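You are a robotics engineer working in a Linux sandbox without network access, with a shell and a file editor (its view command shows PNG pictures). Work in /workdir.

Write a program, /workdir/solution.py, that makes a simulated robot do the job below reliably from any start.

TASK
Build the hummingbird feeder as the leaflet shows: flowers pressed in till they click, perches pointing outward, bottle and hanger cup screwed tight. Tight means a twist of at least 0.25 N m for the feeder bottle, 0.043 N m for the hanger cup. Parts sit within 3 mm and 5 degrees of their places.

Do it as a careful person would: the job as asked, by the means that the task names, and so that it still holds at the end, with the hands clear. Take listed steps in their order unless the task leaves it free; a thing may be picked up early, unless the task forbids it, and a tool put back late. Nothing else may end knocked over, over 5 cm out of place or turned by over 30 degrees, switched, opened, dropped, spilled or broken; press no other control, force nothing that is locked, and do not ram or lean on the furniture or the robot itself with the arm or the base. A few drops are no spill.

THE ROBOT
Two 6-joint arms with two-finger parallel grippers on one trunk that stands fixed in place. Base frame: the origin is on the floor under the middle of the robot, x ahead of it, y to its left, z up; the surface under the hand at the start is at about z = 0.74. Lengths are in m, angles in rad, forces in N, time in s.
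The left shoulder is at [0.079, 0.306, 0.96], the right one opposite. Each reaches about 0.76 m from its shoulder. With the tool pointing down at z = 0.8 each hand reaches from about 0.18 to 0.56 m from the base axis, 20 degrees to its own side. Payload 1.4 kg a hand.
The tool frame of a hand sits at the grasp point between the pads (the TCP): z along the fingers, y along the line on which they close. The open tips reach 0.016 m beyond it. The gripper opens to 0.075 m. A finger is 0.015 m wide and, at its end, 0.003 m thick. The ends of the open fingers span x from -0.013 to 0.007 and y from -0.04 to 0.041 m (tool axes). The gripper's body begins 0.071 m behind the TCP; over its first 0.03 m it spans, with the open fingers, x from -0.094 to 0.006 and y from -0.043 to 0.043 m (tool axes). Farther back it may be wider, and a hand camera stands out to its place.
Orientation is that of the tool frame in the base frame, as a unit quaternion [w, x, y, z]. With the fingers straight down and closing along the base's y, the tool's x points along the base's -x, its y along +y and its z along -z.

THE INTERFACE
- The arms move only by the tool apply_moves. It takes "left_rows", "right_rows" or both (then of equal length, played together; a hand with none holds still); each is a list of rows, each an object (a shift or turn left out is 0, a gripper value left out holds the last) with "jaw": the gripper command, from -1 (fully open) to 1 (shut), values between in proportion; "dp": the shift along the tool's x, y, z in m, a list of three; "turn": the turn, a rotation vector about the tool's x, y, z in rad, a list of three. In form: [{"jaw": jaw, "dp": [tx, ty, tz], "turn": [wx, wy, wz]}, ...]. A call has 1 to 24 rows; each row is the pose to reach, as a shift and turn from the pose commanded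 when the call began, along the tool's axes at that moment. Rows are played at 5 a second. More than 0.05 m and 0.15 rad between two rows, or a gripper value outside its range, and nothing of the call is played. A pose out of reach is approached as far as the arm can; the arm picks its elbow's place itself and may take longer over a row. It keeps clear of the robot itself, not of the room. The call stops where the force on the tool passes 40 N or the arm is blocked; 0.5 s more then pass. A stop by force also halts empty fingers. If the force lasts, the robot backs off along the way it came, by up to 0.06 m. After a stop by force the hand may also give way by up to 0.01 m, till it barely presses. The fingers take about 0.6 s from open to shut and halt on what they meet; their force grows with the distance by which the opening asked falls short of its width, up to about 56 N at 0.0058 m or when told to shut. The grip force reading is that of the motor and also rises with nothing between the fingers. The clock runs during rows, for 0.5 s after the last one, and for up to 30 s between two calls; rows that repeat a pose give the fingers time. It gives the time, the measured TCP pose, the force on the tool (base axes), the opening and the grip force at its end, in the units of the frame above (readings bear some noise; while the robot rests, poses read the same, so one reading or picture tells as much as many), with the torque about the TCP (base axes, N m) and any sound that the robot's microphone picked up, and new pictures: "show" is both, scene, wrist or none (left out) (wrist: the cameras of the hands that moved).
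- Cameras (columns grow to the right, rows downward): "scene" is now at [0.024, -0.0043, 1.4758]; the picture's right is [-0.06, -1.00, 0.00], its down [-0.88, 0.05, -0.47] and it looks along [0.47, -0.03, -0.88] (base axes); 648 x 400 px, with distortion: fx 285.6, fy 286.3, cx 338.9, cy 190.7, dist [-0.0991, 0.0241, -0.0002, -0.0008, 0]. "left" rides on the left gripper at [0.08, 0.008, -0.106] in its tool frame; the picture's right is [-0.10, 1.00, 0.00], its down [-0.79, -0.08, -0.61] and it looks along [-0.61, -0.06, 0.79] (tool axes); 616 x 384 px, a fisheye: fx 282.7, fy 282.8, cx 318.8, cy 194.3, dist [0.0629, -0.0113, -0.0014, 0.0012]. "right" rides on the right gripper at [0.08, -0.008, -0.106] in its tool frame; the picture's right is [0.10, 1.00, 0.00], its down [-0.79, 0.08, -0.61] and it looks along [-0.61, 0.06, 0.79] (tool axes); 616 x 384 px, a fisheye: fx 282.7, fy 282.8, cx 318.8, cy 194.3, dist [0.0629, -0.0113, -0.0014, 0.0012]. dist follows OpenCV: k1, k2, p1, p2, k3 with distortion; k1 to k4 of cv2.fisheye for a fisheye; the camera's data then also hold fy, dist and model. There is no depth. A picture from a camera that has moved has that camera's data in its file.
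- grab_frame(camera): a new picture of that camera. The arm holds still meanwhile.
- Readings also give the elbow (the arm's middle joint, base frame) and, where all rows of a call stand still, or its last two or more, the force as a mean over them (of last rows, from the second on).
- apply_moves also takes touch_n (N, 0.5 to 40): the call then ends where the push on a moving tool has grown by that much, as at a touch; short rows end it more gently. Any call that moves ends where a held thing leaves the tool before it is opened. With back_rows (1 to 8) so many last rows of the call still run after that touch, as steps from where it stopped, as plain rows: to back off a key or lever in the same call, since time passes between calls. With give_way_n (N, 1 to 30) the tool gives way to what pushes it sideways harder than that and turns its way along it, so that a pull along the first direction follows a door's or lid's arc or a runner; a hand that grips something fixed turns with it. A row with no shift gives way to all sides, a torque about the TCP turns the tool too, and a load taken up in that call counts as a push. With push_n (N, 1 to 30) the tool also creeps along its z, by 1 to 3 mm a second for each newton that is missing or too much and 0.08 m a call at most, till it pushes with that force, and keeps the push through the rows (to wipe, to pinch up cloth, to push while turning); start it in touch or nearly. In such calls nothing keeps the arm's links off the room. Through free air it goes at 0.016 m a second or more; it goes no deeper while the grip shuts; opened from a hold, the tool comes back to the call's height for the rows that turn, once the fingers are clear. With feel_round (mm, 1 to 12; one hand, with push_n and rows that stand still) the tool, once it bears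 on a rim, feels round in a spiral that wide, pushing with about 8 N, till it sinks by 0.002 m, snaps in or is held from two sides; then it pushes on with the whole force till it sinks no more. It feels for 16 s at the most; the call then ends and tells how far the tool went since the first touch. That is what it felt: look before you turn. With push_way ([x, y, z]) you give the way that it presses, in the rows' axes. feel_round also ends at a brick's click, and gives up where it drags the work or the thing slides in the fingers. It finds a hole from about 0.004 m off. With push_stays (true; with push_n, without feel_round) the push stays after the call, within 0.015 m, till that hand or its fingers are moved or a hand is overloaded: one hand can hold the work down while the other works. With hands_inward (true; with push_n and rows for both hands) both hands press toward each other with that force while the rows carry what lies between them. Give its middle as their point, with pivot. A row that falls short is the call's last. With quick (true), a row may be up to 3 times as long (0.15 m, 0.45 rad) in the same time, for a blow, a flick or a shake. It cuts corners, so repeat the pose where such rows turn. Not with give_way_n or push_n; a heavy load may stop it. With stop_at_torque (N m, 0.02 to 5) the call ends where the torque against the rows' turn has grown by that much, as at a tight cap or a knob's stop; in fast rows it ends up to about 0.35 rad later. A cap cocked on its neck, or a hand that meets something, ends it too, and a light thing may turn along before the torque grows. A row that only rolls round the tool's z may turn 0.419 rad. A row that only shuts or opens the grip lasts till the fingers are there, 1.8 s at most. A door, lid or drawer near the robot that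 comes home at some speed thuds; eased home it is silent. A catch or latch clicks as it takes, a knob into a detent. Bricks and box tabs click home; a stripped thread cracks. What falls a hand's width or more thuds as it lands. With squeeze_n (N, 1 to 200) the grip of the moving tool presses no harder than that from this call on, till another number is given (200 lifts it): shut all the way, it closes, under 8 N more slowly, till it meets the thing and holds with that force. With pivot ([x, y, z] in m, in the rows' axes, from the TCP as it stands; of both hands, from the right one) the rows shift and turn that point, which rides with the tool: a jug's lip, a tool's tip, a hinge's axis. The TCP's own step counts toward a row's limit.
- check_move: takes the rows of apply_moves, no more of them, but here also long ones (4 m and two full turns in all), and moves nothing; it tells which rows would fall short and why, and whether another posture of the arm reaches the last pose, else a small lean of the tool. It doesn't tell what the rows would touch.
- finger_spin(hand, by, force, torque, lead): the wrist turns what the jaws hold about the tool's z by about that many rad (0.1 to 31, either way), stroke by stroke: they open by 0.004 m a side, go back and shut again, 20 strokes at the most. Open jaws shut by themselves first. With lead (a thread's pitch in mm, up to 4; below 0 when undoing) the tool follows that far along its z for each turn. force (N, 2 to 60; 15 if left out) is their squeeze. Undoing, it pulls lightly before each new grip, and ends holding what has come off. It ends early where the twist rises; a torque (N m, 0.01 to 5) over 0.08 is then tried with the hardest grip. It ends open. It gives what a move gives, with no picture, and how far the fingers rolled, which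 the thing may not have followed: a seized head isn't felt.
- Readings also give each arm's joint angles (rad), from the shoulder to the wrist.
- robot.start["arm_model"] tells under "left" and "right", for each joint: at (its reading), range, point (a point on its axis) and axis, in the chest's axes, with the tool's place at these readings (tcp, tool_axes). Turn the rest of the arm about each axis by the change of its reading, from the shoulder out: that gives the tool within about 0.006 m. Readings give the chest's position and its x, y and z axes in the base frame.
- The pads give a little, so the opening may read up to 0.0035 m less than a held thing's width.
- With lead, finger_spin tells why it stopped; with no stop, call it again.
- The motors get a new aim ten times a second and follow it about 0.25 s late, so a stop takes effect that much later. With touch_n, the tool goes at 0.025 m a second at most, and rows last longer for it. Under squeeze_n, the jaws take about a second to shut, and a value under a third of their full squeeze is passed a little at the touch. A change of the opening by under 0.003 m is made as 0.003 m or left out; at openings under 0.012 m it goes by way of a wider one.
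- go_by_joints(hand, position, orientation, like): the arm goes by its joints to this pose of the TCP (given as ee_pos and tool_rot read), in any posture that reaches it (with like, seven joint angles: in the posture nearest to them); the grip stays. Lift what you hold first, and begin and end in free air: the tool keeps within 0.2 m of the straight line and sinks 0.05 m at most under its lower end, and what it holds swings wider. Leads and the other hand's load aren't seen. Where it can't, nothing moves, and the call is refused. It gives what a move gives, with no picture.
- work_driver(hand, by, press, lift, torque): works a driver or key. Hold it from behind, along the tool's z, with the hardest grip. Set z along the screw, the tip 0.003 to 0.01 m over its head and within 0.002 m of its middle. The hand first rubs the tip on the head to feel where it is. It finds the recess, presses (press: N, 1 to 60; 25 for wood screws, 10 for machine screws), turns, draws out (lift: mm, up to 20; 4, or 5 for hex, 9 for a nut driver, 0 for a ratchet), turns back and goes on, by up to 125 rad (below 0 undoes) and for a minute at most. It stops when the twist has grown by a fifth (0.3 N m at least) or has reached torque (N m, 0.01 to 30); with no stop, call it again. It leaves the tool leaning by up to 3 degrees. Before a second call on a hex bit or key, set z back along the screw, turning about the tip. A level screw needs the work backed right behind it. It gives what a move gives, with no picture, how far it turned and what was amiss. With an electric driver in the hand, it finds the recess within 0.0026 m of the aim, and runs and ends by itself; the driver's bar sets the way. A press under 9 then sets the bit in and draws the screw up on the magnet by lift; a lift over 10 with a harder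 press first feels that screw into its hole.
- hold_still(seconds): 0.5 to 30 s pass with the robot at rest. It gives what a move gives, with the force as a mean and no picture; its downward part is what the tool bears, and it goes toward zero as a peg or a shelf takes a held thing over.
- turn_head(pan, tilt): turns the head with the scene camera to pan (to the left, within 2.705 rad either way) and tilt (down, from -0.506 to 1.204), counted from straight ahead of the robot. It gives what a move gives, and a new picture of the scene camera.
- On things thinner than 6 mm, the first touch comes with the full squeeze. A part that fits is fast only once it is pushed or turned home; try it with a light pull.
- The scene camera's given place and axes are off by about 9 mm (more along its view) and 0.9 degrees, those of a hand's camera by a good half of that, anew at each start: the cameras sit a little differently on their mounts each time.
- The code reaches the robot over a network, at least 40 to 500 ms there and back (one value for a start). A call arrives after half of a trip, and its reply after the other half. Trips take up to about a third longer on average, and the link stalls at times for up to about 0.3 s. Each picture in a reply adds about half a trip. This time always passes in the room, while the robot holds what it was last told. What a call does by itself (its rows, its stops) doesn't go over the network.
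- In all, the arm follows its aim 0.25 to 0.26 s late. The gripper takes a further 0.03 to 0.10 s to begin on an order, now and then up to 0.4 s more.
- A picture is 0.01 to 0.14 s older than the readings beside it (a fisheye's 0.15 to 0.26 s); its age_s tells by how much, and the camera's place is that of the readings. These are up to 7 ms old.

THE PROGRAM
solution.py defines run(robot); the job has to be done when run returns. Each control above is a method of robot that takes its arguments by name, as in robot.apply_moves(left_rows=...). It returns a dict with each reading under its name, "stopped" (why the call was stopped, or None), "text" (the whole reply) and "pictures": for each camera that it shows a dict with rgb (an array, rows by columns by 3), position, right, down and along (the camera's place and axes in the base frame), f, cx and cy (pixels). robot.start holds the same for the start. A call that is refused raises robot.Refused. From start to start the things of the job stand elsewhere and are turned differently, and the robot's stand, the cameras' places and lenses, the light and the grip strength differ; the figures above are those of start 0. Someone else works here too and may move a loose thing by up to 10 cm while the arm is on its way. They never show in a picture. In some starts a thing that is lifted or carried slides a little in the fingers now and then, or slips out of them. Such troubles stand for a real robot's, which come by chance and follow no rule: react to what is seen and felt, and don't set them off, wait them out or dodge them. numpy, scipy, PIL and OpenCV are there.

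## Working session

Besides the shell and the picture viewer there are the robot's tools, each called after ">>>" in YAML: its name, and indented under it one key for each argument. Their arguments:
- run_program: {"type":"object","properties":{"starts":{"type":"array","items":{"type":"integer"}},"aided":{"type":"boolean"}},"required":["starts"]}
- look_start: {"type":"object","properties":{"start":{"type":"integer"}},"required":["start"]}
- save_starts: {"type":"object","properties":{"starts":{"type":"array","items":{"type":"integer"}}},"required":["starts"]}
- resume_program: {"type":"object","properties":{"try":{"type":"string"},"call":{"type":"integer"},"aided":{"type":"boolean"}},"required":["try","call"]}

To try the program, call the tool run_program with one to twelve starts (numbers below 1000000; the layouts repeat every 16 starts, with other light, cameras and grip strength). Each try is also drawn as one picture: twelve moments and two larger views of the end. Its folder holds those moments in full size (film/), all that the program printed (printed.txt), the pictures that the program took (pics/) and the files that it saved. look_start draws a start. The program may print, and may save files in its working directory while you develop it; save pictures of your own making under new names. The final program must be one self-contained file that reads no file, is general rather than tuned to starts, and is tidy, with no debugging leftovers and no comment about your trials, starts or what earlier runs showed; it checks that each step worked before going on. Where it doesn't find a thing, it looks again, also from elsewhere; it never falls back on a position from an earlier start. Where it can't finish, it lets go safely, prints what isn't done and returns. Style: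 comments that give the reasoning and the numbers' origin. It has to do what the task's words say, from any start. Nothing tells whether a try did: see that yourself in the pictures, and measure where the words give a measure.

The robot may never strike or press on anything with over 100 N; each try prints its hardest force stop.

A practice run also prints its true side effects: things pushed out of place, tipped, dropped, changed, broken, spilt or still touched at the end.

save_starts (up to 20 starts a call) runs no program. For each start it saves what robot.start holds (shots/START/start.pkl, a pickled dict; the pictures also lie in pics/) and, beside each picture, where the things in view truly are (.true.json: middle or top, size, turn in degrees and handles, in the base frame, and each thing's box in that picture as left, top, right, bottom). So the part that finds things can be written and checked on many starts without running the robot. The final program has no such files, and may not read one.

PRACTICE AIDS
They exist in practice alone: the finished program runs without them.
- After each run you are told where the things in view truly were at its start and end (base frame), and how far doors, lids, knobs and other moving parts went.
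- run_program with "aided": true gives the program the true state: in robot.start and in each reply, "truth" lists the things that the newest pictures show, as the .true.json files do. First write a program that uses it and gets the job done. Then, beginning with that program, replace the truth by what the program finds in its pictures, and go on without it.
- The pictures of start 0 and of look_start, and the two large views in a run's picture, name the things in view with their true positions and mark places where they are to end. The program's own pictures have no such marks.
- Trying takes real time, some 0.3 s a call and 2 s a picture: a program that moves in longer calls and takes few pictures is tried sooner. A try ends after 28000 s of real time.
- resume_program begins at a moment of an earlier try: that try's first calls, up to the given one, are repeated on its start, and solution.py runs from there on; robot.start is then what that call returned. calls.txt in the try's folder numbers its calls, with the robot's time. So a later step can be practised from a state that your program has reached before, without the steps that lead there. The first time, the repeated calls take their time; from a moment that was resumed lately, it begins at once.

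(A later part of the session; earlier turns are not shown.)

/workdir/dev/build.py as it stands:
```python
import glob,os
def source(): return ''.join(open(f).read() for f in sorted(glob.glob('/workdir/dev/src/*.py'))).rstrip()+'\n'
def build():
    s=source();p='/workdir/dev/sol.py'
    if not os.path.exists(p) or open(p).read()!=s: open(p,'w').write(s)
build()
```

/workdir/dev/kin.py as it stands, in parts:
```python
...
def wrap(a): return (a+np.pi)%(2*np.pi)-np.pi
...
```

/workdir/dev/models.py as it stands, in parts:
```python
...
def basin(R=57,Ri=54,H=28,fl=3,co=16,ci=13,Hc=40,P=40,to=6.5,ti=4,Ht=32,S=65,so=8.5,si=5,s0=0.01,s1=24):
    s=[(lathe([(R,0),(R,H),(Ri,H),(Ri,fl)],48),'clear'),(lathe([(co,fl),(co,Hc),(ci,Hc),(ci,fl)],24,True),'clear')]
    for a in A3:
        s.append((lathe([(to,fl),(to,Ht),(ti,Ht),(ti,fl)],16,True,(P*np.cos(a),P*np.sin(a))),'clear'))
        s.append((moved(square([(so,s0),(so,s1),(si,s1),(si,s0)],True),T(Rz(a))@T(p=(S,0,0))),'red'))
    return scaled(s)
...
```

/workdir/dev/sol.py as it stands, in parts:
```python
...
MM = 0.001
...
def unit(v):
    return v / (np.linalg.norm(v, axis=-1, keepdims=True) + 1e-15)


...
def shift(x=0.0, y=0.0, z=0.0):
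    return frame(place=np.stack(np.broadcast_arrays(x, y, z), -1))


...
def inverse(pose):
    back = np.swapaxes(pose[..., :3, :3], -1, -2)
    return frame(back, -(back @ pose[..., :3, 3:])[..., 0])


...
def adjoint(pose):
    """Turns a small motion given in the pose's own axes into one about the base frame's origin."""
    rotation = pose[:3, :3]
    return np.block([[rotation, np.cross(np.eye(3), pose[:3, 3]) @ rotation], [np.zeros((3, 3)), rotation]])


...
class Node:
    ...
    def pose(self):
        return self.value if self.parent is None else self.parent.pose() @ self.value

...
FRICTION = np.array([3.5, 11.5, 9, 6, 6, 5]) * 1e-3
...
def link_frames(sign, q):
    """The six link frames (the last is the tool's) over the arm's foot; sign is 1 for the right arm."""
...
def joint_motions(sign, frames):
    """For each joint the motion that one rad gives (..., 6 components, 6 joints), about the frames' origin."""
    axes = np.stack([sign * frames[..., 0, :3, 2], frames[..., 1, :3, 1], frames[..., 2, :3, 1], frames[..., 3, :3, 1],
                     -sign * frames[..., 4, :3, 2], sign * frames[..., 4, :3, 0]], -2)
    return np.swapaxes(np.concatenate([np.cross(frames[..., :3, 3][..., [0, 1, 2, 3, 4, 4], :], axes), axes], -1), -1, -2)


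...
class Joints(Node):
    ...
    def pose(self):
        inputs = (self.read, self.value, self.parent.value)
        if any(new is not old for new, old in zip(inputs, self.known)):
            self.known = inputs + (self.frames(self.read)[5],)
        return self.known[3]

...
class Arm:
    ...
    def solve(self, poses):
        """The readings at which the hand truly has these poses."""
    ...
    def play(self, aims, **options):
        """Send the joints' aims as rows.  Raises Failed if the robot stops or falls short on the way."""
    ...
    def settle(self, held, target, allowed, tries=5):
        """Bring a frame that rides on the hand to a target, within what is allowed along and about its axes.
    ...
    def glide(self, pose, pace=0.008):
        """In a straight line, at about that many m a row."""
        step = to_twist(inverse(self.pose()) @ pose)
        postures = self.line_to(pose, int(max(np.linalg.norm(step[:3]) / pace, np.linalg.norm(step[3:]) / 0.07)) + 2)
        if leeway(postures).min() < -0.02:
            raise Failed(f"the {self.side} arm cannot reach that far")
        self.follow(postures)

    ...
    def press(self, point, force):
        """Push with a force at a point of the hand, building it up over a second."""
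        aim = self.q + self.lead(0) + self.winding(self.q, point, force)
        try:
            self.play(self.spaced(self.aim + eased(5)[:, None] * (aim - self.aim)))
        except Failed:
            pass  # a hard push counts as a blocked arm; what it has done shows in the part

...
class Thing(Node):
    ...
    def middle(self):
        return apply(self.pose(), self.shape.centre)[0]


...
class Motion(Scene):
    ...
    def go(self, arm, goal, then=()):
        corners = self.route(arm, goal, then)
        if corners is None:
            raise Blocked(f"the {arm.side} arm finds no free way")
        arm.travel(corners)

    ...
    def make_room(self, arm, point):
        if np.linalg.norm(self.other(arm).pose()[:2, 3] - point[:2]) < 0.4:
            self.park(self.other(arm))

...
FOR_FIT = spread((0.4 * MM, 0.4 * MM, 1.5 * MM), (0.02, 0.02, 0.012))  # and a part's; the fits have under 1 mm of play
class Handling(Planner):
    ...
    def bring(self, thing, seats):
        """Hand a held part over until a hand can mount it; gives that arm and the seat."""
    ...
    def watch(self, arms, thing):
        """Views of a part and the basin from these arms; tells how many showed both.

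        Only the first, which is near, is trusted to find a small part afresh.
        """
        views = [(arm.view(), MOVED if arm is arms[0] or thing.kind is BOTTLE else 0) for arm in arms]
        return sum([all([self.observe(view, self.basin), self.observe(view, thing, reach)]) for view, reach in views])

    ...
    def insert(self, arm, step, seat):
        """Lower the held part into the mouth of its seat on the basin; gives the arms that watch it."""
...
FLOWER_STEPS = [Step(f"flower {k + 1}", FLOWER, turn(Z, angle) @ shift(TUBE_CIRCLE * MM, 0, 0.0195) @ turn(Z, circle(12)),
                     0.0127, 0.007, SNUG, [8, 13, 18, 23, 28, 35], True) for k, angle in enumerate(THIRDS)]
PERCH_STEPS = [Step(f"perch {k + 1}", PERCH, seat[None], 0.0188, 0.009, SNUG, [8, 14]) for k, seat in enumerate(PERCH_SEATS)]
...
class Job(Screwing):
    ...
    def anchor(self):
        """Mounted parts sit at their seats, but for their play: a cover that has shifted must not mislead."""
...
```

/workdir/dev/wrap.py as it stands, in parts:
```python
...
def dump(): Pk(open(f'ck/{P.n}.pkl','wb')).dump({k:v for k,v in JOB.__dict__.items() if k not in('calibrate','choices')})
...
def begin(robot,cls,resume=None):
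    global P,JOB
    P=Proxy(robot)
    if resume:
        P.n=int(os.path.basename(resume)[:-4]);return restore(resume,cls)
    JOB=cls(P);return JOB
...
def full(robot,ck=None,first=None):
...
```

```bash
mkdir -p /workdir/tmp/m; cd /workdir/tmp/m; cat > /workdir/tmp/k1.py <<'EOF'
import sys,pickle,glob; sys.path.insert(0,'/workdir/dev')
import build
from sol import *
from scipy.optimize import minimize
np.set_printoptions(precision=2,suppress=True,linewidth=200)
def load(p):
    f=open(p,'rb');out=[]
    while True:
        try: out.append(pickle.load(f))
        except Exception: return out
S=[]
for r in sorted(glob.glob('/workdir/runs/037_start*/fr.pkl')):
    D=load(r)
    for side in('left','right'):
        sg=1 if side=='right' else -1;seq=[]
        for d in D:
            if d['side']!=side: continue
            fr=link_frames(sg,d['q']);J=joint_motions(sg,fr);Jt=adjoint(inverse(shift(*fr[5][:3,3])))@J
            A=np.vstack([d['a0'],d['aims']])
            seq.append(dict(d,J=Jt,A=A,free=np.linalg.norm(d['F'])<2.2 and d['held']!='bottle',move=abs(A[-1]-A[0]).max(),dq=d['q']-d['q0']))
        S.append(seq)
pickle.dump(S,open('/workdir/tmp/S.pkl','wb'))
print(sum(map(len,S)))
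EOF
OMP_NUM_THREADS=1 python /workdir/tmp/k1.py
cat > /workdir/tmp/k2.py <<'EOF'
import pickle,numpy as np
from scipy.optimize import minimize
np.set_printoptions(precision=2,suppress=True,linewidth=200)
S=pickle.load(open('/workdir/tmp/S.pkl','rb'))
def sim(F,gain,mean,keep=1.0,ret=False):
    E=[];Q=[]
    for seq in S:
        b=mean.copy()
        for d in seq:
            if d['move']<1e-9: continue
            b=mean+(b-mean)*keep
            q=d['q0'].copy()
            for a in d['A'][1:]: q=np.clip(q,a+b-F,a+b+F)
            e=d['q']-q
            if d['free'] and abs(d['dq']).max()<0.03 and len(d['aims'])<=4: E.append(d['J'][:3]@e);Q.append(d['q'][2])
            if d['free']:
                # joints that moved show the bias
                lag=d['aims'][-1]+b-d['q']
                s=np.sign(lag);moved=(abs(d['dq'])>0.0008)
                s=np.where(abs(d['dq'])<0.03,np.sign(d['dq']),s)
                inn=np.where(moved,s*F-lag,np.clip(lag,-F,F)-lag)
                b=b+gain*np.clip(inn,-0.02,0.02)
    E=np.array(E)*1e3
    if ret: return E,np.array(Q)
    return np.mean(np.log1p((E[:,:2]**2).sum(1)/0.5+E[:,2]**2/2))
F0=np.array([3.5,11.5,9,6,6,5])*1e-3
def rep(name,*a):
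    E,Q=sim(*a,ret=True);l=np.hypot(E[:,0],E[:,1])
    print(name,len(E),'lat med %.2f p90 %.2f  z med %.2f'%(np.median(l),np.percentile(l,90),np.median(abs(E[:,2]))),' far: %.2f near: %.2f'%(np.median(l[Q<1.0]),np.median(l[Q>=1.0])),(Q<1).sum())
z=np.zeros(6)
rep('base',F0,0,z)
for g in(.25,.5,.75,1): rep(f'g{g}',F0,g,z)
F1=np.array([3.5,13,4,3.5,6,4])*1e-3
for g in(0,.25,.5,.75,1): rep(f'F1 g{g}',F1,g,z)
def f(x): return sim(x[:6]*1e-2,x[6:12],z,x[12])
r=minimize(f,np.r_[F1*100,np.full(6,.5),.95],method='Powell',options=dict(maxfev=500,xtol=.05,ftol=1e-3))
print(r.x);rep('opt',r.x[:6]*1e-2,r.x[6:12],z,r.x[12])
EOF
time OMP_NUM_THREADS=1 python /workdir/tmp/k2.py
```

```text
2240
base 868 lat med 0.93 p90 2.07  z med 0.77  far: 1.03 near: 0.86 290
g0.25 868 lat med 0.94 p90 2.25  z med 0.72  far: 1.09 near: 0.88 290
g0.5 868 lat med 0.98 p90 2.49  z med 0.77  far: 1.09 near: 0.89 290
g0.75 868 lat med 1.07 p90 2.80  z med 0.78  far: 1.23 near: 1.01 290
g1 868 lat med 1.25 p90 3.16  z med 0.87  far: 1.47 near: 1.13 290
F1 g0 868 lat med 1.06 p90 2.22  z med 0.75  far: 1.07 near: 1.06 290
F1 g0.25 868 lat med 0.96 p90 2.20  z med 0.77  far: 1.03 near: 0.95 290
F1 g0.5 868 lat med 1.02 p90 2.42  z med 0.77  far: 1.08 near: 0.98 290
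F1 g0.75 868 lat med 1.09 p90 2.72  z med 0.84  far: 1.22 near: 1.05 290
F1 g1 868 lat med 1.27 p90 3.03  z med 0.88  far: 1.39 near: 1.22 290
[0.36 1.39 0.55 0.55 0.72 0.54 0.06 0.08 0.28 0.14 0.24 0.55 0.87]
opt 868 lat med 0.84 p90 1.92  z med 0.59  far: 0.94 near: 0.81 290
real	0m52.869s
user	0m52.821s
sys	0m0.040s
```

```bash
cd /workdir; cat > dev/exp2.py <<'EOF'
from wrap import *
import wrap,sol
def pecks(robot,ck,steps,n,pushes=(3,6)):
    job=begin(robot,Job,ck);P=wrap.P
    sol.FRICTION[:]=np.array([3.6,13.5,6.5,5.5,7,5.4])*1e-3
    for a in job.arms: a.lags=np.array([-sol.FRICTION,sol.FRICTION])
    thing=(job.left.held or job.right.held)
    arm,seat=job.bring(thing,np.concatenate([s.seats for s in steps]))
    step=min(steps,key=lambda s:np.linalg.norm(s.seats[0,:3,3]-seat[:3,3]));mouth=step.mouth
    job.anchor()
    at=lambda h,a=np.eye(4): job.basin.pose()@seat@a@shift(z=h)
    rel=lambda: '(%.1f %.1f %.1f)'%tuple((inverse(at(mouth))@thing.pose())[:3,3]*1e3)
    job.make_room(arm,job.basin.middle())
    job.go(arm,arm.solve((at(mouth+0.018)@inverse(thing.value))[None])[0])
    job.watch([arm],thing)
    print('q',arm.q,'radial in seat frame',at(0)[:3,:3].T@unit(at(0)[:3,3]*[1,1,0]-arm.origin[:3,3]*[1,1,0]))
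    for k in range(n):
        a=shift(0.8*(k%2)*MM*np.cos(2.4*k),0.8*(k%2)*MM*np.sin(2.4*k))
        arm.glide(at(mouth+0.004,a)@inverse(thing.value),0.005)
        job.watch([arm],thing)
        arm.settle(thing.value,at(mouth+0.003,a),FOR_FIT*1.5,2)
        s=f'{k} {a[:2,3]*1e3} hover {rel()}'
        arm.glide(at(mouth-0.005,a)@inverse(thing.value),0.003)
        s+=f' land {rel()} F{arm.force[2]:.0f}'
        job.watch([arm],thing);s+=f' seen {rel()}'
        for p in pushes:
            if (inverse(at(mouth))@thing.pose())[2,3]>-0.0045:
                arm.press(thing.middle(),-p*Z);s+=f' | {p}N {rel()} F{arm.force[2]:.0f}'
        if (inverse(at(mouth))@thing.pose())[2,3]>-0.0045:
            base=arm.aim;w=np.array([[0,0,0,np.cos(t),np.sin(t),0] for t in np.arange(12)*np.pi/3])*0.016
            arm.play(np.vstack([base+w,base[None]]));s+=f' | wiggle {rel()}'
            job.watch([arm],thing);s+=f' seen {rel()}'
        print(s,'SNAP' if 'snap' in arm.heard else '')
        if 'snap' in arm.heard: return
        arm.glide(shift(z=mouth+0.006-(inverse(at(0))@thing.pose())[2,3])@arm.pose(),0.005)
EOF
cat > solution.py <<'EOF'
import sys; sys.path.insert(0,'/workdir/dev')
from exp2 import *
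def run(robot):
    if robot.start['time_s']<600: pecks(robot,'/workdir/runs/037_start49/ck/290.pkl',FLOWER_STEPS[:2],16,(3,5))
    else: pecks(robot,'/workdir/runs/037_start49/ck/500.pkl',PERCH_STEPS,14)
EOF
```

```text
(no output)
```

>>> resume_program:
  try: "037_start49"
  call: 290

```text
start 49: the program ran to its end; ended at 644 s after 156 calls; force stops 0; side effects: hb flower1 is still touched; picture: runs/043_start49/film.png
truly, at the start (base frame, m): feeder basin middle [0.469, -0.022, 0.76], turned 91.0 degrees; feeder cover middle [0.338, 0.165, 0.749], turned 26.0 degrees; feeder perch middle [0.54, -0.304, 0.754], turned -51.0 degrees; feeder perch middle [0.364, -0.39, 0.747], turned 105.0 degrees; feeder perch middle [0.495, -0.446, 0.754], turned -161.0 degrees; feeder flower middle [0.485, 0.329, 0.752], turned 28.0 degrees; feeder flower middle [0.302, 0.035, 0.752], turned -11.0 degrees; feeder flower middle [0.458, 0.178, 0.752], turned 105.0 degrees; feeder bottle middle [0.495, -0.15, 0.768], turned -173.0 degrees; hanger cup middle [0.391, -0.426, 0.767], turned 53.0 degrees; bottle rack middle [0.358, -0.231, 0.755], turned -103.0 degrees; perch board middle [0.505, -0.33, 0.755], turned -90.0 degrees; flower board middle [0.512, 0.223, 0.752], turned -101.0 degrees; water filter leaflet middle [0.681, -0.29, 0.873], turned 90.0 degrees; feeder leaflet middle [0.688, 0.159, 0.873], turned -90.0 degrees
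truly, at the end (base frame, m): feeder basin middle [0.463, -0.023, 0.76], turned 94.0 degrees; feeder cover middle [0.454, -0.024, 0.775], turned -146.0 degrees; feeder perch middle [0.54, -0.304, 0.754], turned -51.0 degrees; feeder perch middle [0.364, -0.39, 0.747], turned 105.0 degrees; feeder perch middle [0.495, -0.446, 0.754], turned -161.0 degrees; feeder flower middle [0.485, 0.329, 0.752], turned 28.0 degrees; feeder flower middle [0.43, 0.01, 0.792], turned -146.0 degrees; feeder flower middle [0.437, -0.06, 0.772], turned 96.0 degrees; feeder bottle middle [0.495, -0.15, 0.768], turned -173.0 degrees; hanger cup middle [0.391, -0.426, 0.767], turned 53.0 degrees; flower board middle [0.512, 0.223, 0.752], turned -101.0 degrees; bottle rack middle [0.358, -0.231, 0.755], turned -103.0 degrees; feeder leaflet middle [0.688, 0.159, 0.873], turned -90.0 degrees; perch board middle [0.505, -0.33, 0.755], turned -90.0 degrees; water filter leaflet middle [0.681, -0.29, 0.873], turned 90.0 degrees; filter base middle [0.865, -0.07, 0.765], turned 90.0 degrees
05 0.988 0.983 1.18  1.593 1.709] radial in seat frame [ 0.766  0.643 -0.001]
0 [0. 0.] hover (-0.5 0.1 3.7) land (0.4 1.3 -2.4) F2 seen (0.1 1.1 -2.1) | 3N (0.1 0.6 -2.4) F3 | 5N (0.0 0.5 -2.5) F7 | wiggle (0.1 0.3 -2.8) seen (0.2 0.8 -2.4) 
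1 [-0.59  0.54] hover (-1.2 0.5 2.0) land (-0.8 0.5 -2.7) F2 seen (-0.6 0.6 -2.3) | 3N (-0.6 0.1 -2.2) F4 | 5N (-0.7 -0.2 -2.6) F5 | wiggle (-0.5 -0.1 -2.6) seen (-0.5 0.4 -2.5) 
2 [ 0. -0.] hover (-1.1 -0.4 1.1) land (-1.0 -0.4 -2.6) F4 seen (-0.8 -0.5 -2.2) | 3N (-0.9 -1.0 -2.4) F2 | 5N (-0.8 -1.3 -2.4) F6 | wiggle (-1.1 -1.0 -2.3) seen (-0.9 -0.6 -2.2) 
3 [0.487 0.635] hover (1.0 0.7 4.2) land (0.9 1.6 -2.4) F3 seen (1.4 1.3 -2.2) | 3N (1.6 0.9 -2.2) F4 | 5N (1.6 0.5 -2.4) F4 | wiggle (1.5 0.6 -2.5) seen (1.4 1.2 -2.4) 
4 [-0. -0.] hover (0.3 0.4 2.7) land (-0.1 0.5 -2.7) F3 seen (0.3 0.3 -2.3) | 3N (0.4 -0.1 -2.3) F3 | 5N (0.3 -0.5 -2.6) F6 | wiggle (0.3 -0.5 -2.5) seen (0.3 0.2 -2.5) 
5 [ 0.675 -0.429] hover (3.2 1.5 4.5) land (0.0 -1.9 -7.5) F1 seen (0.9 -2.3 -7.1) 
6 [-0.  0.] hover (1.7 0.0 3.6) land (0.2 -1.2 -3.4) F2 seen (0.6 -1.2 -3.5) | 3N (0.4 -3.5 -6.0) F1 
7 [-0.369 -0.71 ] hover (-1.0 -1.1 3.0) land (-0.8 -0.8 -1.3) F1 seen (-1.6 0.1 -2.1) | 3N (-1.5 -0.5 -2.6) F3 | 5N (-1.7 -0.8 -2.9) F5 | wiggle (-1.6 -0.9 -2.9) seen (-1.5 -0.2 -2.7) 
8 [0. 0.] hover (-0.2 0.3 3.9) land (0.9 1.0 -2.6) F3 seen (1.1 1.0 -2.4) | 3N (1.4 0.4 -2.4) F2 | 5N (1.2 -0.0 -2.6) F6 | wiggle (0.9 -0.1 -2.8) seen (1.2 0.9 -2.7) 
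9 [-0.74   0.305] hover (1.7 1.8 4.5) land (-0.4 0.3 -2.8) F3 seen (0.3 0.3 -2.4) | 3N (0.4 -0.3 -2.6) F3 | 5N (0.4 -0.7 -2.7) F6 | wiggle (0.4 -0.7 -2.8) seen (0.3 0.1 -2.8) 
10 [ 0. -0.] hover (0.1 -0.3 2.0) land (-0.0 -0.3 -3.0) F3 seen (0.4 -0.8 -3.0) | 3N (0.5 -2.2 -4.1) F1 | 5N (-1.9 -6.7 -14.2) F2 
11 [0.239 0.763] hover (0.6 0.5 0.1) land (1.9 1.3 -2.4) F3 seen (1.1 2.5 -2.4) | 3N (1.1 2.4 -2.4) F3 | 5N (1.1 2.2 -2.7) F5 | wiggle (1.0 1.9 -3.0) seen (1.1 2.4 -2.7) 
12 [-0. -0.] hover (0.6 0.1 4.5) land (0.1 -1.1 -6.8) F0 seen (0.7 -2.4 -6.6) 
13 [ 0.781 -0.171] hover (2.4 -0.0 6.1) land (1.8 -0.2 -2.8) F1 seen (1.8 -0.4 -2.6) | 3N (1.0 -2.5 -4.5) F0 
14 [-0.  0.] hover (-1.0 -1.0 1.6) land (-0.0 -0.3 -2.7) F4 seen (-0.1 0.3 -2.5) | 3N (0.1 -0.3 -2.6) F2 | 5N (0.0 -0.4 -2.9) F5 | wiggle (-0.2 -0.4 -2.9) seen (-0.1 0.2 -2.7) 
15 [-0.102 -0.793] hover (-0.2 -0.2 5.0) land (0.4 0.4 -2.7) F3 seen (0.7 0.2 -2.5) | 3N (0.2 0.4 -2.6) F3 | 5N (0.2 0.0 -3.0) F6 | wiggle (0.5 -0.4 -3.0) seen (0.7 0.0 -2.9)
```

>>> resume_program:
  try: "037_start49"
  call: 500

```text
start 49: the program ran to its end; ended at 836 s after 103 calls; force stops 0; side effects: hb perch1 is still touched; picture: runs/044_start49/film.png
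truly, at the start (base frame, m): feeder basin middle [0.469, -0.022, 0.76], turned 91.0 degrees; feeder cover middle [0.338, 0.165, 0.749], turned 26.0 degrees; feeder perch middle [0.54, -0.304, 0.754], turned -51.0 degrees; feeder perch middle [0.364, -0.39, 0.747], turned 105.0 degrees; feeder perch middle [0.495, -0.446, 0.754], turned -161.0 degrees; feeder flower middle [0.485, 0.329, 0.752], turned 28.0 degrees; feeder flower middle [0.302, 0.035, 0.752], turned -11.0 degrees; feeder flower middle [0.458, 0.178, 0.752], turned 105.0 degrees; feeder bottle middle [0.495, -0.15, 0.768], turned -173.0 degrees; hanger cup middle [0.391, -0.426, 0.767], turned 53.0 degrees; bottle rack middle [0.358, -0.231, 0.755], turned -103.0 degrees; perch board middle [0.505, -0.33, 0.755], turned -90.0 degrees; flower board middle [0.512, 0.223, 0.752], turned -101.0 degrees; water filter leaflet middle [0.681, -0.29, 0.873], turned 90.0 degrees; feeder leaflet middle [0.688, 0.159, 0.873], turned -90.0 degrees
truly, at the end (base frame, m): feeder basin middle [0.369, 0.041, 0.76], turned 90.0 degrees; feeder cover middle [0.36, 0.041, 0.775], turned -150.0 degrees; feeder perch middle [0.318, -0.03, 0.786], turned -120.0 degrees; feeder flower middle [0.4, 0.041, 0.772], turned -30.0 degrees; feeder flower middle [0.341, 0.076, 0.772], turned -151.0 degrees; feeder flower middle [0.34, 0.006, 0.772], turned 92.0 degrees; feeder bottle middle [0.495, -0.15, 0.768], turned -173.0 degrees; hanger cup middle [0.386, -0.444, 0.767], turned 58.0 degrees; bottle rack middle [0.358, -0.231, 0.755], turned -103.0 degrees; flower board middle [0.512, 0.223, 0.752], turned -101.0 degrees; feeder leaflet middle [0.688, 0.159, 0.873], turned -90.0 degrees
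q [ 0.826  0.534  1.78   0.604  1.553 -0.19 ] radial in seat frame [-0.971  0.238 -0.   ]
0 [0. 0.] hover (-0.0 0.4 4.3) land (-0.7 -0.6 -4.0) F1 seen (-0.4 -0.4 -3.9) | 3N (-0.8 -0.1 -4.6) F0 
1 [-0.59  0.54] hover (-2.2 0.8 4.7) land (-0.8 0.6 -5.2) F1 seen (-0.5 0.3 -5.4) 
2 [ 0. -0.] hover (-0.4 0.4 4.5) land (-0.4 0.4 -5.0) F-0 seen (-0.4 0.3 -5.1) 
3 [0.487 0.635] hover (0.8 0.0 3.1) land (0.2 0.4 -4.7) F0 seen (-0.2 0.3 -4.5) | 3N (-0.1 0.5 -5.7) F0 
4 [-0. -0.] hover (-0.7 -0.4 2.3) land (0.1 0.5 -6.3) F0 seen (-0.1 -0.2 -6.0) 
5 [ 0.675 -0.429] hover (0.2 -0.1 4.0) land (0.0 -0.4 -5.1) F0 seen (-0.2 -0.3 -5.0) 
6 [-0.  0.] hover (-0.8 -0.2 1.7) land (-0.1 -0.1 -6.0) F1 seen (-0.4 -0.2 -5.9) 
7 [-0.369 -0.71 ] hover (-1.3 -0.5 3.4) land (0.0 -0.2 -5.2) F-0 seen (-0.5 -0.3 -5.2) 
8 [0. 0.] hover (0.2 -0.5 2.9) land (0.1 -0.6 -0.5) F-1 seen (1.6 -0.9 -1.9) | 3N (1.9 -0.9 -2.2) F1 | 6N (2.2 -0.9 -2.4) F4 | wiggle (2.2 -1.0 -2.5) seen (1.7 -1.0 -1.9) 
9 [-0.74   0.305] hover (-0.5 0.1 5.2) land (-0.2 -0.0 -4.8) F0 seen (-0.4 -0.1 -4.9) 
10 [ 0. -0.] hover (0.3 0.0 2.6) land (-0.3 -0.1 -4.0) F0 seen (-0.2 -0.2 -4.7) 
11 [0.239 0.763] hover (0.2 0.5 2.4) land (-0.9 0.8 -5.5) F1 seen (-0.9 0.4 -5.7) 
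12 [-0. -0.] hover (0.3 0.1 1.9) land (0.3 0.7 -4.5) F1 seen (-0.0 0.3 -4.6) 
13 [ 0.781 -0.171] hover (0.6 -1.0 2.4) land (0.3 0.1 -5.2) F1 seen (-0.0 -0.4 -5.1)
```

```bash
cd /workdir/runs; cat 043*/printed.txt 044*/printed.txt | cut -c1-260
```

```text
q [0.605 0.988 0.983 1.18  1.593 1.709] radial in seat frame [ 0.766  0.643 -0.001]
0 [0. 0.] hover (-0.5 0.1 3.7) land (0.4 1.3 -2.4) F2 seen (0.1 1.1 -2.1) | 3N (0.1 0.6 -2.4) F3 | 5N (0.0 0.5 -2.5) F7 | wiggle (0.1 0.3 -2.8) seen (0.2 0.8 -2.4) 
1 [-0.59  0.54] hover (-1.2 0.5 2.0) land (-0.8 0.5 -2.7) F2 seen (-0.6 0.6 -2.3) | 3N (-0.6 0.1 -2.2) F4 | 5N (-0.7 -0.2 -2.6) F5 | wiggle (-0.5 -0.1 -2.6) seen (-0.5 0.4 -2.5) 
2 [ 0. -0.] hover (-1.1 -0.4 1.1) land (-1.0 -0.4 -2.6) F4 seen (-0.8 -0.5 -2.2) | 3N (-0.9 -1.0 -2.4) F2 | 5N (-0.8 -1.3 -2.4) F6 | wiggle (-1.1 -1.0 -2.3) seen (-0.9 -0.6 -2.2) 
3 [0.487 0.635] hover (1.0 0.7 4.2) land (0.9 1.6 -2.4) F3 seen (1.4 1.3 -2.2) | 3N (1.6 0.9 -2.2) F4 | 5N (1.6 0.5 -2.4) F4 | wiggle (1.5 0.6 -2.5) seen (1.4 1.2 -2.4) 
4 [-0. -0.] hover (0.3 0.4 2.7) land (-0.1 0.5 -2.7) F3 seen (0.3 0.3 -2.3) | 3N (0.4 -0.1 -2.3) F3 | 5N (0.3 -0.5 -2.6) F6 | wiggle (0.3 -0.5 -2.5) seen (0.3 0.2 -2.5) 
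5 [ 0.675 -0.429] hover (3.2 1.5 4.5) land (0.0 -1.9 -7.5) F1 seen (0.9 -2.3 -7.1) 
6 [-0.  0.] hover (1.7 0.0 3.6) land (0.2 -1.2 -3.4) F2 seen (0.6 -1.2 -3.5) | 3N (0.4 -3.5 -6.0) F1 
7 [-0.369 -0.71 ] hover (-1.0 -1.1 3.0) land (-0.8 -0.8 -1.3) F1 seen (-1.6 0.1 -2.1) | 3N (-1.5 -0.5 -2.6) F3 | 5N (-1.7 -0.8 -2.9) F5 | wiggle (-1.6 -0.9 -2.9) seen (-1.5 -0.2 -2.7) 
8 [0. 0.] hover (-0.2 0.3 3.9) land (0.9 1.0 -2.6) F3 seen (1.1 1.0 -2.4) | 3N (1.4 0.4 -2.4) F2 | 5N (1.2 -0.0 -2.6) F6 | wiggle (0.9 -0.1 -2.8) seen (1.2 0.9 -2.7) 
9 [-0.74   0.305] hover (1.7 1.8 4.5) land (-0.4 0.3 -2.8) F3 seen (0.3 0.3 -2.4) | 3N (0.4 -0.3 -2.6) F3 | 5N (0.4 -0.7 -2.7) F6 | wiggle (0.4 -0.7 -2.8) seen (0.3 0.1 -2.8) 
10 [ 0. -0.] hover (0.1 -0.3 2.0) land (-0.0 -0.3 -3.0) F3 seen (0.4 -0.8 -3.0) | 3N (0.5 -2.2 -4.1) F1 | 5N (-1.9 -6.7 -14.2) F2 
11 [0.239 0.763] hover (0.6 0.5 0.1) land (1.9 1.3 -2.4) F3 seen (1.1 2.5 -2.4) | 3N (1.1 2.4 -2.4) F3 | 5N (1.1 2.2 -2.7) F5 | wiggle (1.0 1.9 -3.0) seen (1.1 2.4 -2.7) 
12 [-0. -0.] hover (0.6 0.1 4.5) land (0.1 -1.1 -6.8) F0 seen (0.7 -2.4 -6.6) 
13 [ 0.781 -0.171] hover (2.4 -0.0 6.1) land (1.8 -0.2 -2.8) F1 seen (1.8 -0.4 -2.6) | 3N (1.0 -2.5 -4.5) F0 
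14 [-0.  0.] hover (-1.0 -1.0 1.6) land (-0.0 -0.3 -2.7) F4 seen (-0.1 0.3 -2.5) | 3N (0.1 -0.3 -2.6) F2 | 5N (0.0 -0.4 -2.9) F5 | wiggle (-0.2 -0.4 -2.9) seen (-0.1 0.2 -2.7) 
15 [-0.102 -0.793] hover (-0.2 -0.2 5.0) land (0.4 0.4 -2.7) F3 seen (0.7 0.2 -2.5) | 3N (0.2 0.4 -2.6) F3 | 5N (0.2 0.0 -3.0) F6 | wiggle (0.5 -0.4 -3.0) seen (0.7 0.0 -2.9) 
q [ 0.826  0.534  1.78   0.604  1.553 -0.19 ] radial in seat frame [-0.971  0.238 -0.   ]
0 [0. 0.] hover (-0.0 0.4 4.3) land (-0.7 -0.6 -4.0) F1 seen (-0.4 -0.4 -3.9) | 3N (-0.8 -0.1 -4.6) F0 
1 [-0.59  0.54] hover (-2.2 0.8 4.7) land (-0.8 0.6 -5.2) F1 seen (-0.5 0.3 -5.4) 
2 [ 0. -0.] hover (-0.4 0.4 4.5) land (-0.4 0.4 -5.0) F-0 seen (-0.4 0.3 -5.1) 
3 [0.487 0.635] hover (0.8 0.0 3.1) land (0.2 0.4 -4.7) F0 seen (-0.2 0.3 -4.5) | 3N (-0.1 0.5 -5.7) F0 
4 [-0. -0.] hover (-0.7 -0.4 2.3) land (0.1 0.5 -6.3) F0 seen (-0.1 -0.2 -6.0) 
5 [ 0.675 -0.429] hover (0.2 -0.1 4.0) land (0.0 -0.4 -5.1) F0 seen (-0.2 -0.3 -5.0) 
6 [-0.  0.] hover (-0.8 -0.2 1.7) land (-0.1 -0.1 -6.0) F1 seen (-0.4 -0.2 -5.9) 
7 [-0.369 -0.71 ] hover (-1.3 -0.5 3.4) land (0.0 -0.2 -5.2) F-0 seen (-0.5 -0.3 -5.2) 
8 [0. 0.] hover (0.2 -0.5 2.9) land (0.1 -0.6 -0.5) F-1 seen (1.6 -0.9 -1.9) | 3N (1.9 -0.9 -2.2) F1 | 6N (2.2 -0.9 -2.4) F4 | wiggle (2.2 -1.0 -2.5) seen (1.7 -1.0 -1.9) 
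9 [-0.74   0.305] hover (-0.5 0.1 5.2) land (-0.2 -0.0 -4.8) F0 seen (-0.4 -0.1 -4.9) 
10 [ 0. -0.] hover (0.3 0.0 2.6) land (-0.3 -0.1 -4.0) F0 seen (-0.2 -0.2 -4.7) 
11 [0.239 0.763] hover (0.2 0.5 2.4) land (-0.9 0.8 -5.5) F1 seen (-0.9 0.4 -5.7) 
12 [-0. -0.] hover (0.3 0.1 1.9) land (0.3 0.7 -4.5) F1 seen (-0.0 0.3 -4.6) 
13 [ 0.781 -0.171] hover (0.6 -1.0 2.4) land (0.3 0.1 -5.2) F1 seen (-0.0 -0.4 -5.1) 
```

```bash
cd /workdir/runs/043_start49; cat /workdir/dev/zoom.py | head -30; grep -E "obs|<watch" log.txt | cut -c1-170 | sed -n 1,14p; grep "<watch" log.txt | cut -c1-60 | awk '{printf "%s %s %s %s; ", $1,$6,$7,$8}'; ls pics | head -5
```

```text
import sys,glob,cv2,numpy as np
# zoom.py RUN x0 y0 x1 y1 scale call...
run=glob.glob('/workdir/runs/'+sys.argv[1].replace(':','_start')+('' if ':' in sys.argv[1] else '_*'))[0]
x0,y0,x1,y1,z=map(float,sys.argv[2:7]);ims=[]
calls=[int(l.split()[0]) for l in open(run+'/calls.txt') if 'grab_frame' in l or 'turn_head' in l]
fs=sorted((f for f in glob.glob(f'{run}/pics/*.png') if '/000_' not in f),key=lambda f:int(f.split('/')[-1].split('_')[0]));calls=calls[-len(fs):]
for c in sys.argv[7:]:
    f=[f for k,f in zip(calls,fs) if k>=int(c)][0]
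    im=cv2.imread(f)[int(y0):int(y1),int(x0):int(x1)];im=(255*(im/255.)**.6).astype(np.uint8)
    im=cv2.resize(im,None,fx=z,fy=z,interpolation=cv2.INTER_CUBIC);cv2.putText(im,c,(3,12),0,.45,(255,255,255),1);ims.append(im)
cv2.imwrite('/workdir/tmp/a.png',np.hstack(ims))
[294] obs R basin ok sup 0.73 0.81 n 451 rel [-2.7 3.5 -0.5 mm -0.1 0.2 0.8 deg] own 2.6 0.5s
[294] obs R flower4 ok sup 0.79 n 81 rel [-0.0 -0.2 -0.2 mm -0.5 0.3 -0.5 deg] own 0.3 0.0s
[294] <watch 1/1 in base (-17.5 33.8 51.4 | yaw -1.3 tilt 0.3) sd [0.3 0.4 0.5 mm 0.8 0.7 0.5 deg] F 0.0
[296] obs R basin ok sup 0.86 n 420 rel [1.0 -1.4 -0.2 mm -0.1 -0.0 -0.2 deg] own 0.7 0.2s
[296] obs R flower4 ok sup 0.70 0.66 n 81 rel [0.0 -0.1 -0.1 mm -0.1 -0.0 -0.2 deg] own 0.2 0.1s
[296] <watch 1/1 in base (-21.8 36.8 36.3 | yaw 0.1 tilt 0.3) sd [0.3 0.4 0.4 mm 0.7 0.6 0.4 deg] F 0.6
[300] obs R basin ok sup 0.86 n 426 rel [0.3 0.1 -0.2 mm -0.1 -0.0 -0.0 deg] own 0.1 0.2s
[300] obs R flower4 ok sup 0.72 0.74 n 81 rel [0.0 -0.1 0.1 mm -0.3 -0.1 -0.2 deg] own 0.1 0.1s
[300] <watch 1/1 in base (-19.9 35.7 30.1 | yaw 0.0 tilt 0.2) sd [0.2 0.3 0.4 mm 0.6 0.5 0.4 deg] F 2.3
[304] obs R basin ok sup 0.86 n 436 rel [-0.0 -0.6 -0.2 mm -0.2 -0.0 -0.0 deg] own 0.1 0.2s
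[304] obs R flower4 ok sup 0.72 0.75 n 81 rel [0.0 -0.1 0.1 mm -0.2 -0.1 -0.1 deg] own 0.1 0.1s
[304] <watch 1/1 in base (-19.8 35.4 29.8 | yaw -0.1 tilt 0.5) sd [0.2 0.3 0.3 mm 0.6 0.5 0.3 deg] F 5.8
[307] obs R basin ok sup 0.84 n 434 rel [0.6 0.3 0.5 mm 0.0 -0.0 -0.0 deg] own 0.2 0.2s
[307] obs R flower4 ok sup 0.71 0.65 n 81 rel [0.0 -0.1 -0.1 mm -0.0 0.0 -0.1 deg] own 0.1 0.1s
[294] (-17.5 33.8 51.4; [296] (-21.8 36.8 36.3; [300] (-19.9 35.7 30.1; [304] (-19.8 35.4 29.8; [307] (-21.7 34.8 35.0; [311] (-20.6 35.2 29.9; [315] (-20.5 35.0 29.7; [318] (-20.9 34.7 35.8; [322] (-20.8 34.1 30.0; [326] (-20.9 34.0 30.0; [329] (-19.0 35.4 36.4; [331] (-18.6 36.0 30.0; [335] (-18.6 35.9 29.8; [338] (-19.7 35.0 34.9; [340] (-19.7 35.0 29.9; [344] (-19.7 34.8 29.7; [347] (-19.2 35.7 35.4; [351] (-19.1 32.3 25.1; [354] (-18.6 33.1 36.0; [358] (-19.4 33.5 28.7; [362] (-19.6 33.6 37.5; [367] (-21.6 34.7 30.1; [371] (-21.5 34.4 29.5; [374] (-20.2 34.9 36.1; [376] (-18.9 35.7 29.8; [380] (-18.8 35.5 29.5; [383] (-20.1 34.6 36.3; [387] (-19.7 34.9 29.8; [391] (-19.7 34.8 29.4; [394] (-19.9 34.4 34.2; [396] (-19.6 33.8 29.2; [401] (-15.5 37.4 34.8; [405] (-18.9 37.1 29.8; [409] (-18.9 37.0 29.5; [412] (-19.0 36.7 37.0; [415] (-19.3 32.3 25.6; [420] (-20.5 32.2 32.3; [424] (-18.2 34.3 29.6; [428] (-16.7 35.4 38.5; [432] (-20.1 34.9 29.7; [436] (-20.1 34.8 29.5; [439] (-20.2 34.4 37.2; [441] (-19.3 34.9 29.7; [445] (-19.3 34.7 29.3; 331_right.json
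331_right.png
335_right.json
335_right.png
337_right.json
```

```bash
cd /workdir/dev; python zoom.py 043 170 120 470 340 2.6 340 351; cp /workdir/tmp/a.png /workdir/tmp/b.png; python ov.py 043:49 0340R_flower 0351R_flower 0340R_basin 0351R_basin
```

```text
4
```

View /workdir/tmp/b.png

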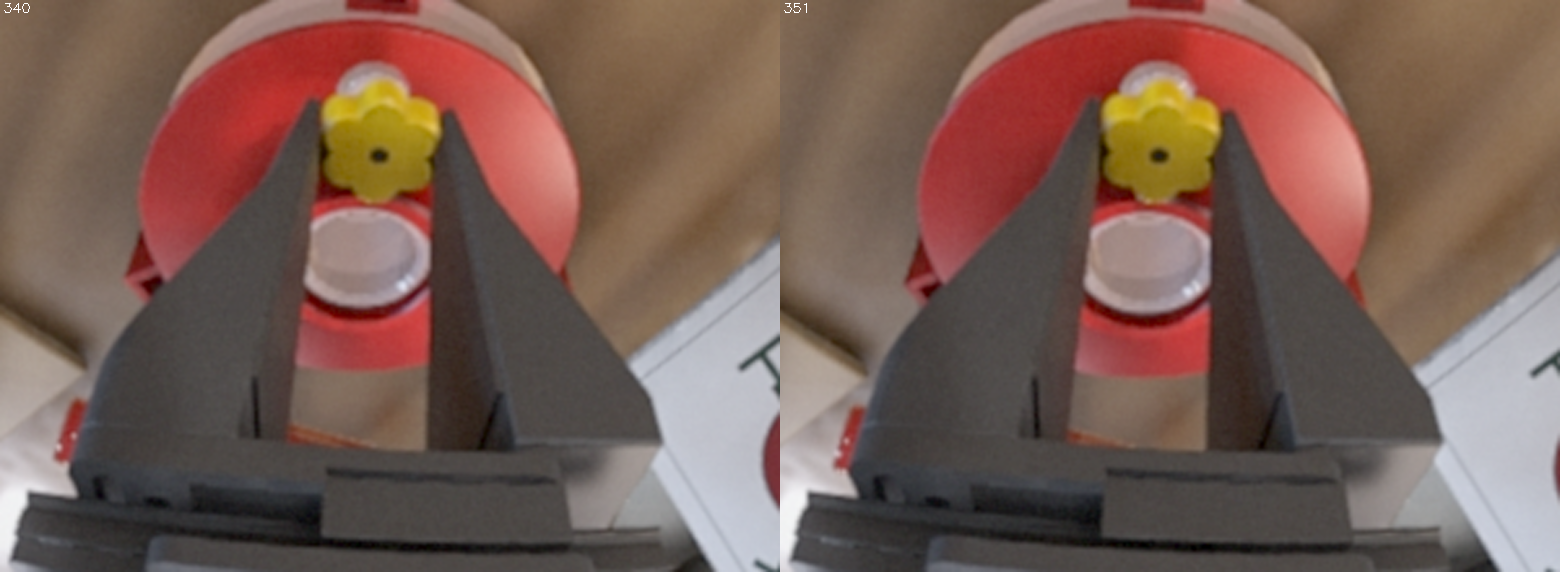

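View /workdir/tmp/a.png

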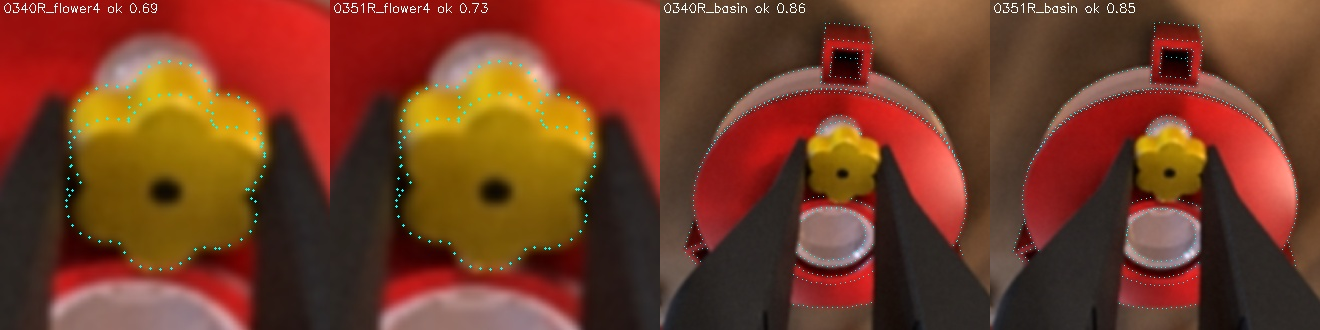

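```bash
cd /workdir/dev; grep -E "^\[(28[0-9]|290|31[0-9]|32[0-3]|33[67])\]" ../runs/037_start49/log.txt | grep -v settle | cut -c1-170; python ov.py 037:49 0316L_flower 0323L_flower 0337L_flower 0345L_flower 0352L_flower 0370L_flower 0377L_flower 0377R_flower; python - <<'EOF'
import json,glob
d=json.load(open(glob.glob('/workdir/shots/0/pics/*scene*.true.json')[0]))
for t in (d if isinstance(d,list) else d.get('things',d)): print(str(t)[:170])
EOF
```

```text
[281] obs R flower4 ok sup 0.89 n 86 rel [0.4 1.4 -0.3 mm 0.0 0.1 -0.1 deg] own 0.4 0.0s
[284] obs R flower4 ok sup 0.88 n 84 rel [0.1 -0.0 0.1 mm -0.2 0.2 -0.0 deg] own 0.2 0.1s
[290] obs R flower4 ok sup 0.86 n 80 rel [0.0 -0.9 0.0 mm -1.0 0.2 0.9 deg] own 0.9 0.0s
[290] CHECKPOINT held0 t=444 cpu=61
[290] <take width 24.3 grip off [1.1 0.1 0.7 mm 0.7 -0.2 -1.1 deg]
[290] CHECKPOINT held flower4 t=444 cpu=61
[290] <fetch None
[290] >insert right seat [-20.     34.641  19.5  ] basin (458.1 -9.2 2.0 | yaw 0.3 tilt 0.1)
[310] obs R basin ok sup 0.87 n 436 rel [0.2 -0.2 -0.4 mm -0.0 -0.0 -0.1 deg] own 0.1 0.2s
[310] obs R flower4 ok sup 0.71 0.72 n 80 rel [0.1 -0.2 -0.0 mm -0.3 -0.2 -0.1 deg] own 0.2 0.1s
[310] <watch 1/1 in base (-19.9 35.1 30.0 | yaw 0.2 tilt 0.4) sd [0.3 0.4 0.4 mm 0.7 0.6 0.4 deg] F 3.1
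[316] obs R basin ok sup 0.88 n 428 rel [-0.6 -0.3 0.0 mm -0.1 0.0 -0.0 deg] own 0.1 0.2s
[316] obs R flower4 ok sup 0.72 0.74 n 81 rel [-0.0 -0.0 -0.0 mm 0.0 0.1 -0.1 deg] own 0.0 0.1s
[316] obs L basin ok sup 0.77 0.77 n 232 rel [1.7 0.3 0.2 mm 0.1 -0.2 0.1 deg] own 0.4 0.4s
[316] obs L flower4 ok sup 0.49 n 60 rel [-0.5 1.0 1.0 mm 0.9 0.2 0.2 deg] own 0.8 0.0s
[316] <watch 2/2 in base (-20.9 34.5 40.3 | yaw 0.3 tilt 0.4) sd [0.2 0.3 0.2 mm 0.5 0.4 0.3 deg] F -1.2
[319] obs R basin ok sup 0.87 n 434 rel [0.1 0.7 0.2 mm 0.0 -0.1 0.1 deg] own 0.1 0.2s
[319] obs R flower4 ok sup 0.74 0.71 n 80 rel [0.0 -0.0 -0.0 mm -0.0 -0.0 -0.1 deg] own 0.0 0.1s
[319] obs L basin ok sup 0.78 n 228 rel [0.1 -0.1 -0.1 mm 0.0 -0.0 0.0 deg] own 0.1 0.1s
[319] obs L flower4 ok sup 0.58 n 58 rel [-0.4 0.5 0.6 mm 0.3 0.3 0.0 deg] own 0.5 0.0s
[319] <watch 2/2 in base (-19.8 34.1 40.1 | yaw 0.2 tilt 0.5) sd [0.2 0.2 0.2 mm 0.5 0.4 0.3 deg] F -0.4
[323] obs R basin ok sup 0.87 n 435 rel [-0.2 0.3 0.3 mm 0.0 0.0 -0.0 deg] own 0.1 0.2s
[323] obs R flower4 ok sup 0.73 0.70 n 80 rel [0.0 -0.0 -0.0 mm -0.0 -0.1 -0.0 deg] own 0.0 0.1s
[323] obs L basin ok sup 0.74 0.75 n 231 rel [0.0 0.0 -0.1 mm 0.0 -0.0 -0.0 deg] own 0.0 0.3s
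[323] obs L flower4 ok sup 0.65 n 55 rel [-0.1 0.1 0.2 mm 0.1 0.1 0.0 deg] own 0.1 0.0s
[323] <watch 2/2 in base (-19.5 34.7 34.0 | yaw 0.1 tilt 0.7) sd [0.1 0.2 0.2 mm 0.4 0.3 0.3 deg] F 0.5
[337] obs R basin ok sup 0.83 n 448 rel [0.1 -0.0 -0.2 mm 0.0 -0.0 -0.0 deg] own 0.0 0.2s
[337] obs R flower4 ok sup 0.70 0.76 n 80 rel [0.0 -0.0 -0.0 mm -0.0 -0.0 0.0 deg] own 0.0 0.1s
[337] obs L basin ok sup 0.71 0.75 n 234 rel [0.1 -0.0 -0.1 mm -0.0 -0.0 0.0 deg] own 0.1 0.4s
[337] obs L flower4 ok sup 0.55 n 55 rel [-0.1 0.1 0.2 mm 0.1 -0.1 0.1 deg] own 0.1 0.0s
[337] <watch 2/2 in base (-19.3 35.1 30.2 | yaw 0.0 tilt 0.3) sd [0.1 0.2 0.2 mm 0.4 0.3 0.3 deg] F 4.4
1
{'name': 'feeder basin', 'centre': [0.497, -0.066, 0.76], 'size': [0.136, 0.131, 0.04], 'yaw': 170.0, 'tilt': 0, 'foot_top_z': [0.74, 0.78], 'box': [327, 146, 372, 187]}
{'name': 'feeder cover', 'centre': [0.427, 0.24, 0.749], 'size': [0.114, 0.113, 0.018], 'yaw': -121.0, 'tilt': 0, 'foot_top_z': [0.74, 0.758], 'box': [228, 176, 267, 211]
{'name': 'feeder perch', 'centre': [0.526, -0.517, 0.747], 'size': [0.043, 0.042, 0.034], 'yaw': 135.0, 'tilt': 34, 'foot_top_z': [0.721, 0.773]}
{'name': 'feeder perch', 'centre': [0.503, -0.237, 0.754], 'size': [0.043, 0.042, 0.034], 'yaw': 57.0, 'tilt': 90, 'foot_top_z': [0.727, 0.781], 'box': [396, 155, 413, 16
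{'name': 'feeder perch', 'centre': [0.437, -0.424, 0.747], 'size': [0.043, 0.042, 0.034], 'yaw': -76.0, 'tilt': 34, 'foot_top_z': [0.721, 0.773], 'box': [460, 170, 477, 1
{'name': 'feeder flower', 'centre': [0.537, 0.044, 0.752], 'size': [0.025, 0.025, 0.024], 'yaw': 21.0, 'tilt': 0, 'foot_top_z': [0.74, 0.763], 'box': [309, 150, 317, 158]
{'name': 'feeder flower', 'centre': [0.582, 0.303, 0.76], 'size': [0.025, 0.025, 0.024], 'yaw': 163.0, 'tilt': 0, 'foot_top_z': [0.748, 0.771], 'box': [226, 142, 234, 150
{'name': 'feeder flower', 'centre': [0.595, 0.153, 0.752], 'size': [0.025, 0.025, 0.024], 'yaw': -148.0, 'tilt': 0, 'foot_top_z': [0.74, 0.763], 'box': [275, 137, 282, 14
{'name': 'feeder bottle', 'centre': [0.36, -0.111, 0.767], 'size': [0.056, 0.056, 0.147], 'yaw': 82.0, 'tilt': 90, 'foot_top_z': [0.735, 0.8], 'box': [360, 177, 381, 228]
{'name': 'hanger cup', 'centre': [0.363, -0.239, 0.763], 'size': [0.046, 0.046, 0.059], 'yaw': 65.0, 'tilt': 90, 'foot_top_z': [0.74, 0.786], 'box': [405, 192, 426, 210]}
{'name': 'bottle rack', 'centre': [0.43, -0.26, 0.755], 'size': [0.19, 0.09, 0.03], 'yaw': -90.0, 'tilt': 0, 'foot_top_z': [0.74, 0.77], 'box': [383, 167, 451, 197]}
{'name': 'perch board', 'centre': [0.555, -0.33, 0.755], 'size': [0.23, 0.08, 0.029], 'yaw': -90.0, 'tilt': 0, 'foot_top_z': [0.74, 0.769], 'box': [394, 134, 468, 159]}
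{'name': 'flower board', 'centre': [0.559, 0.215, 0.752], 'size': [0.22, 0.06, 0.024], 'yaw': -91.0, 'tilt': 0, 'foot_top_z': [0.74, 0.764], 'box': [223, 144, 294, 163]}
{'name': 'water filter leaflet', 'centre': [0.731, -0.29, 0.873], 'size': [0.42, 0.193, 0.265], 'yaw': 90.0, 'tilt': 0, 'foot_top_z': [0.74, 1.005], 'box': [346, 47, 478,
```

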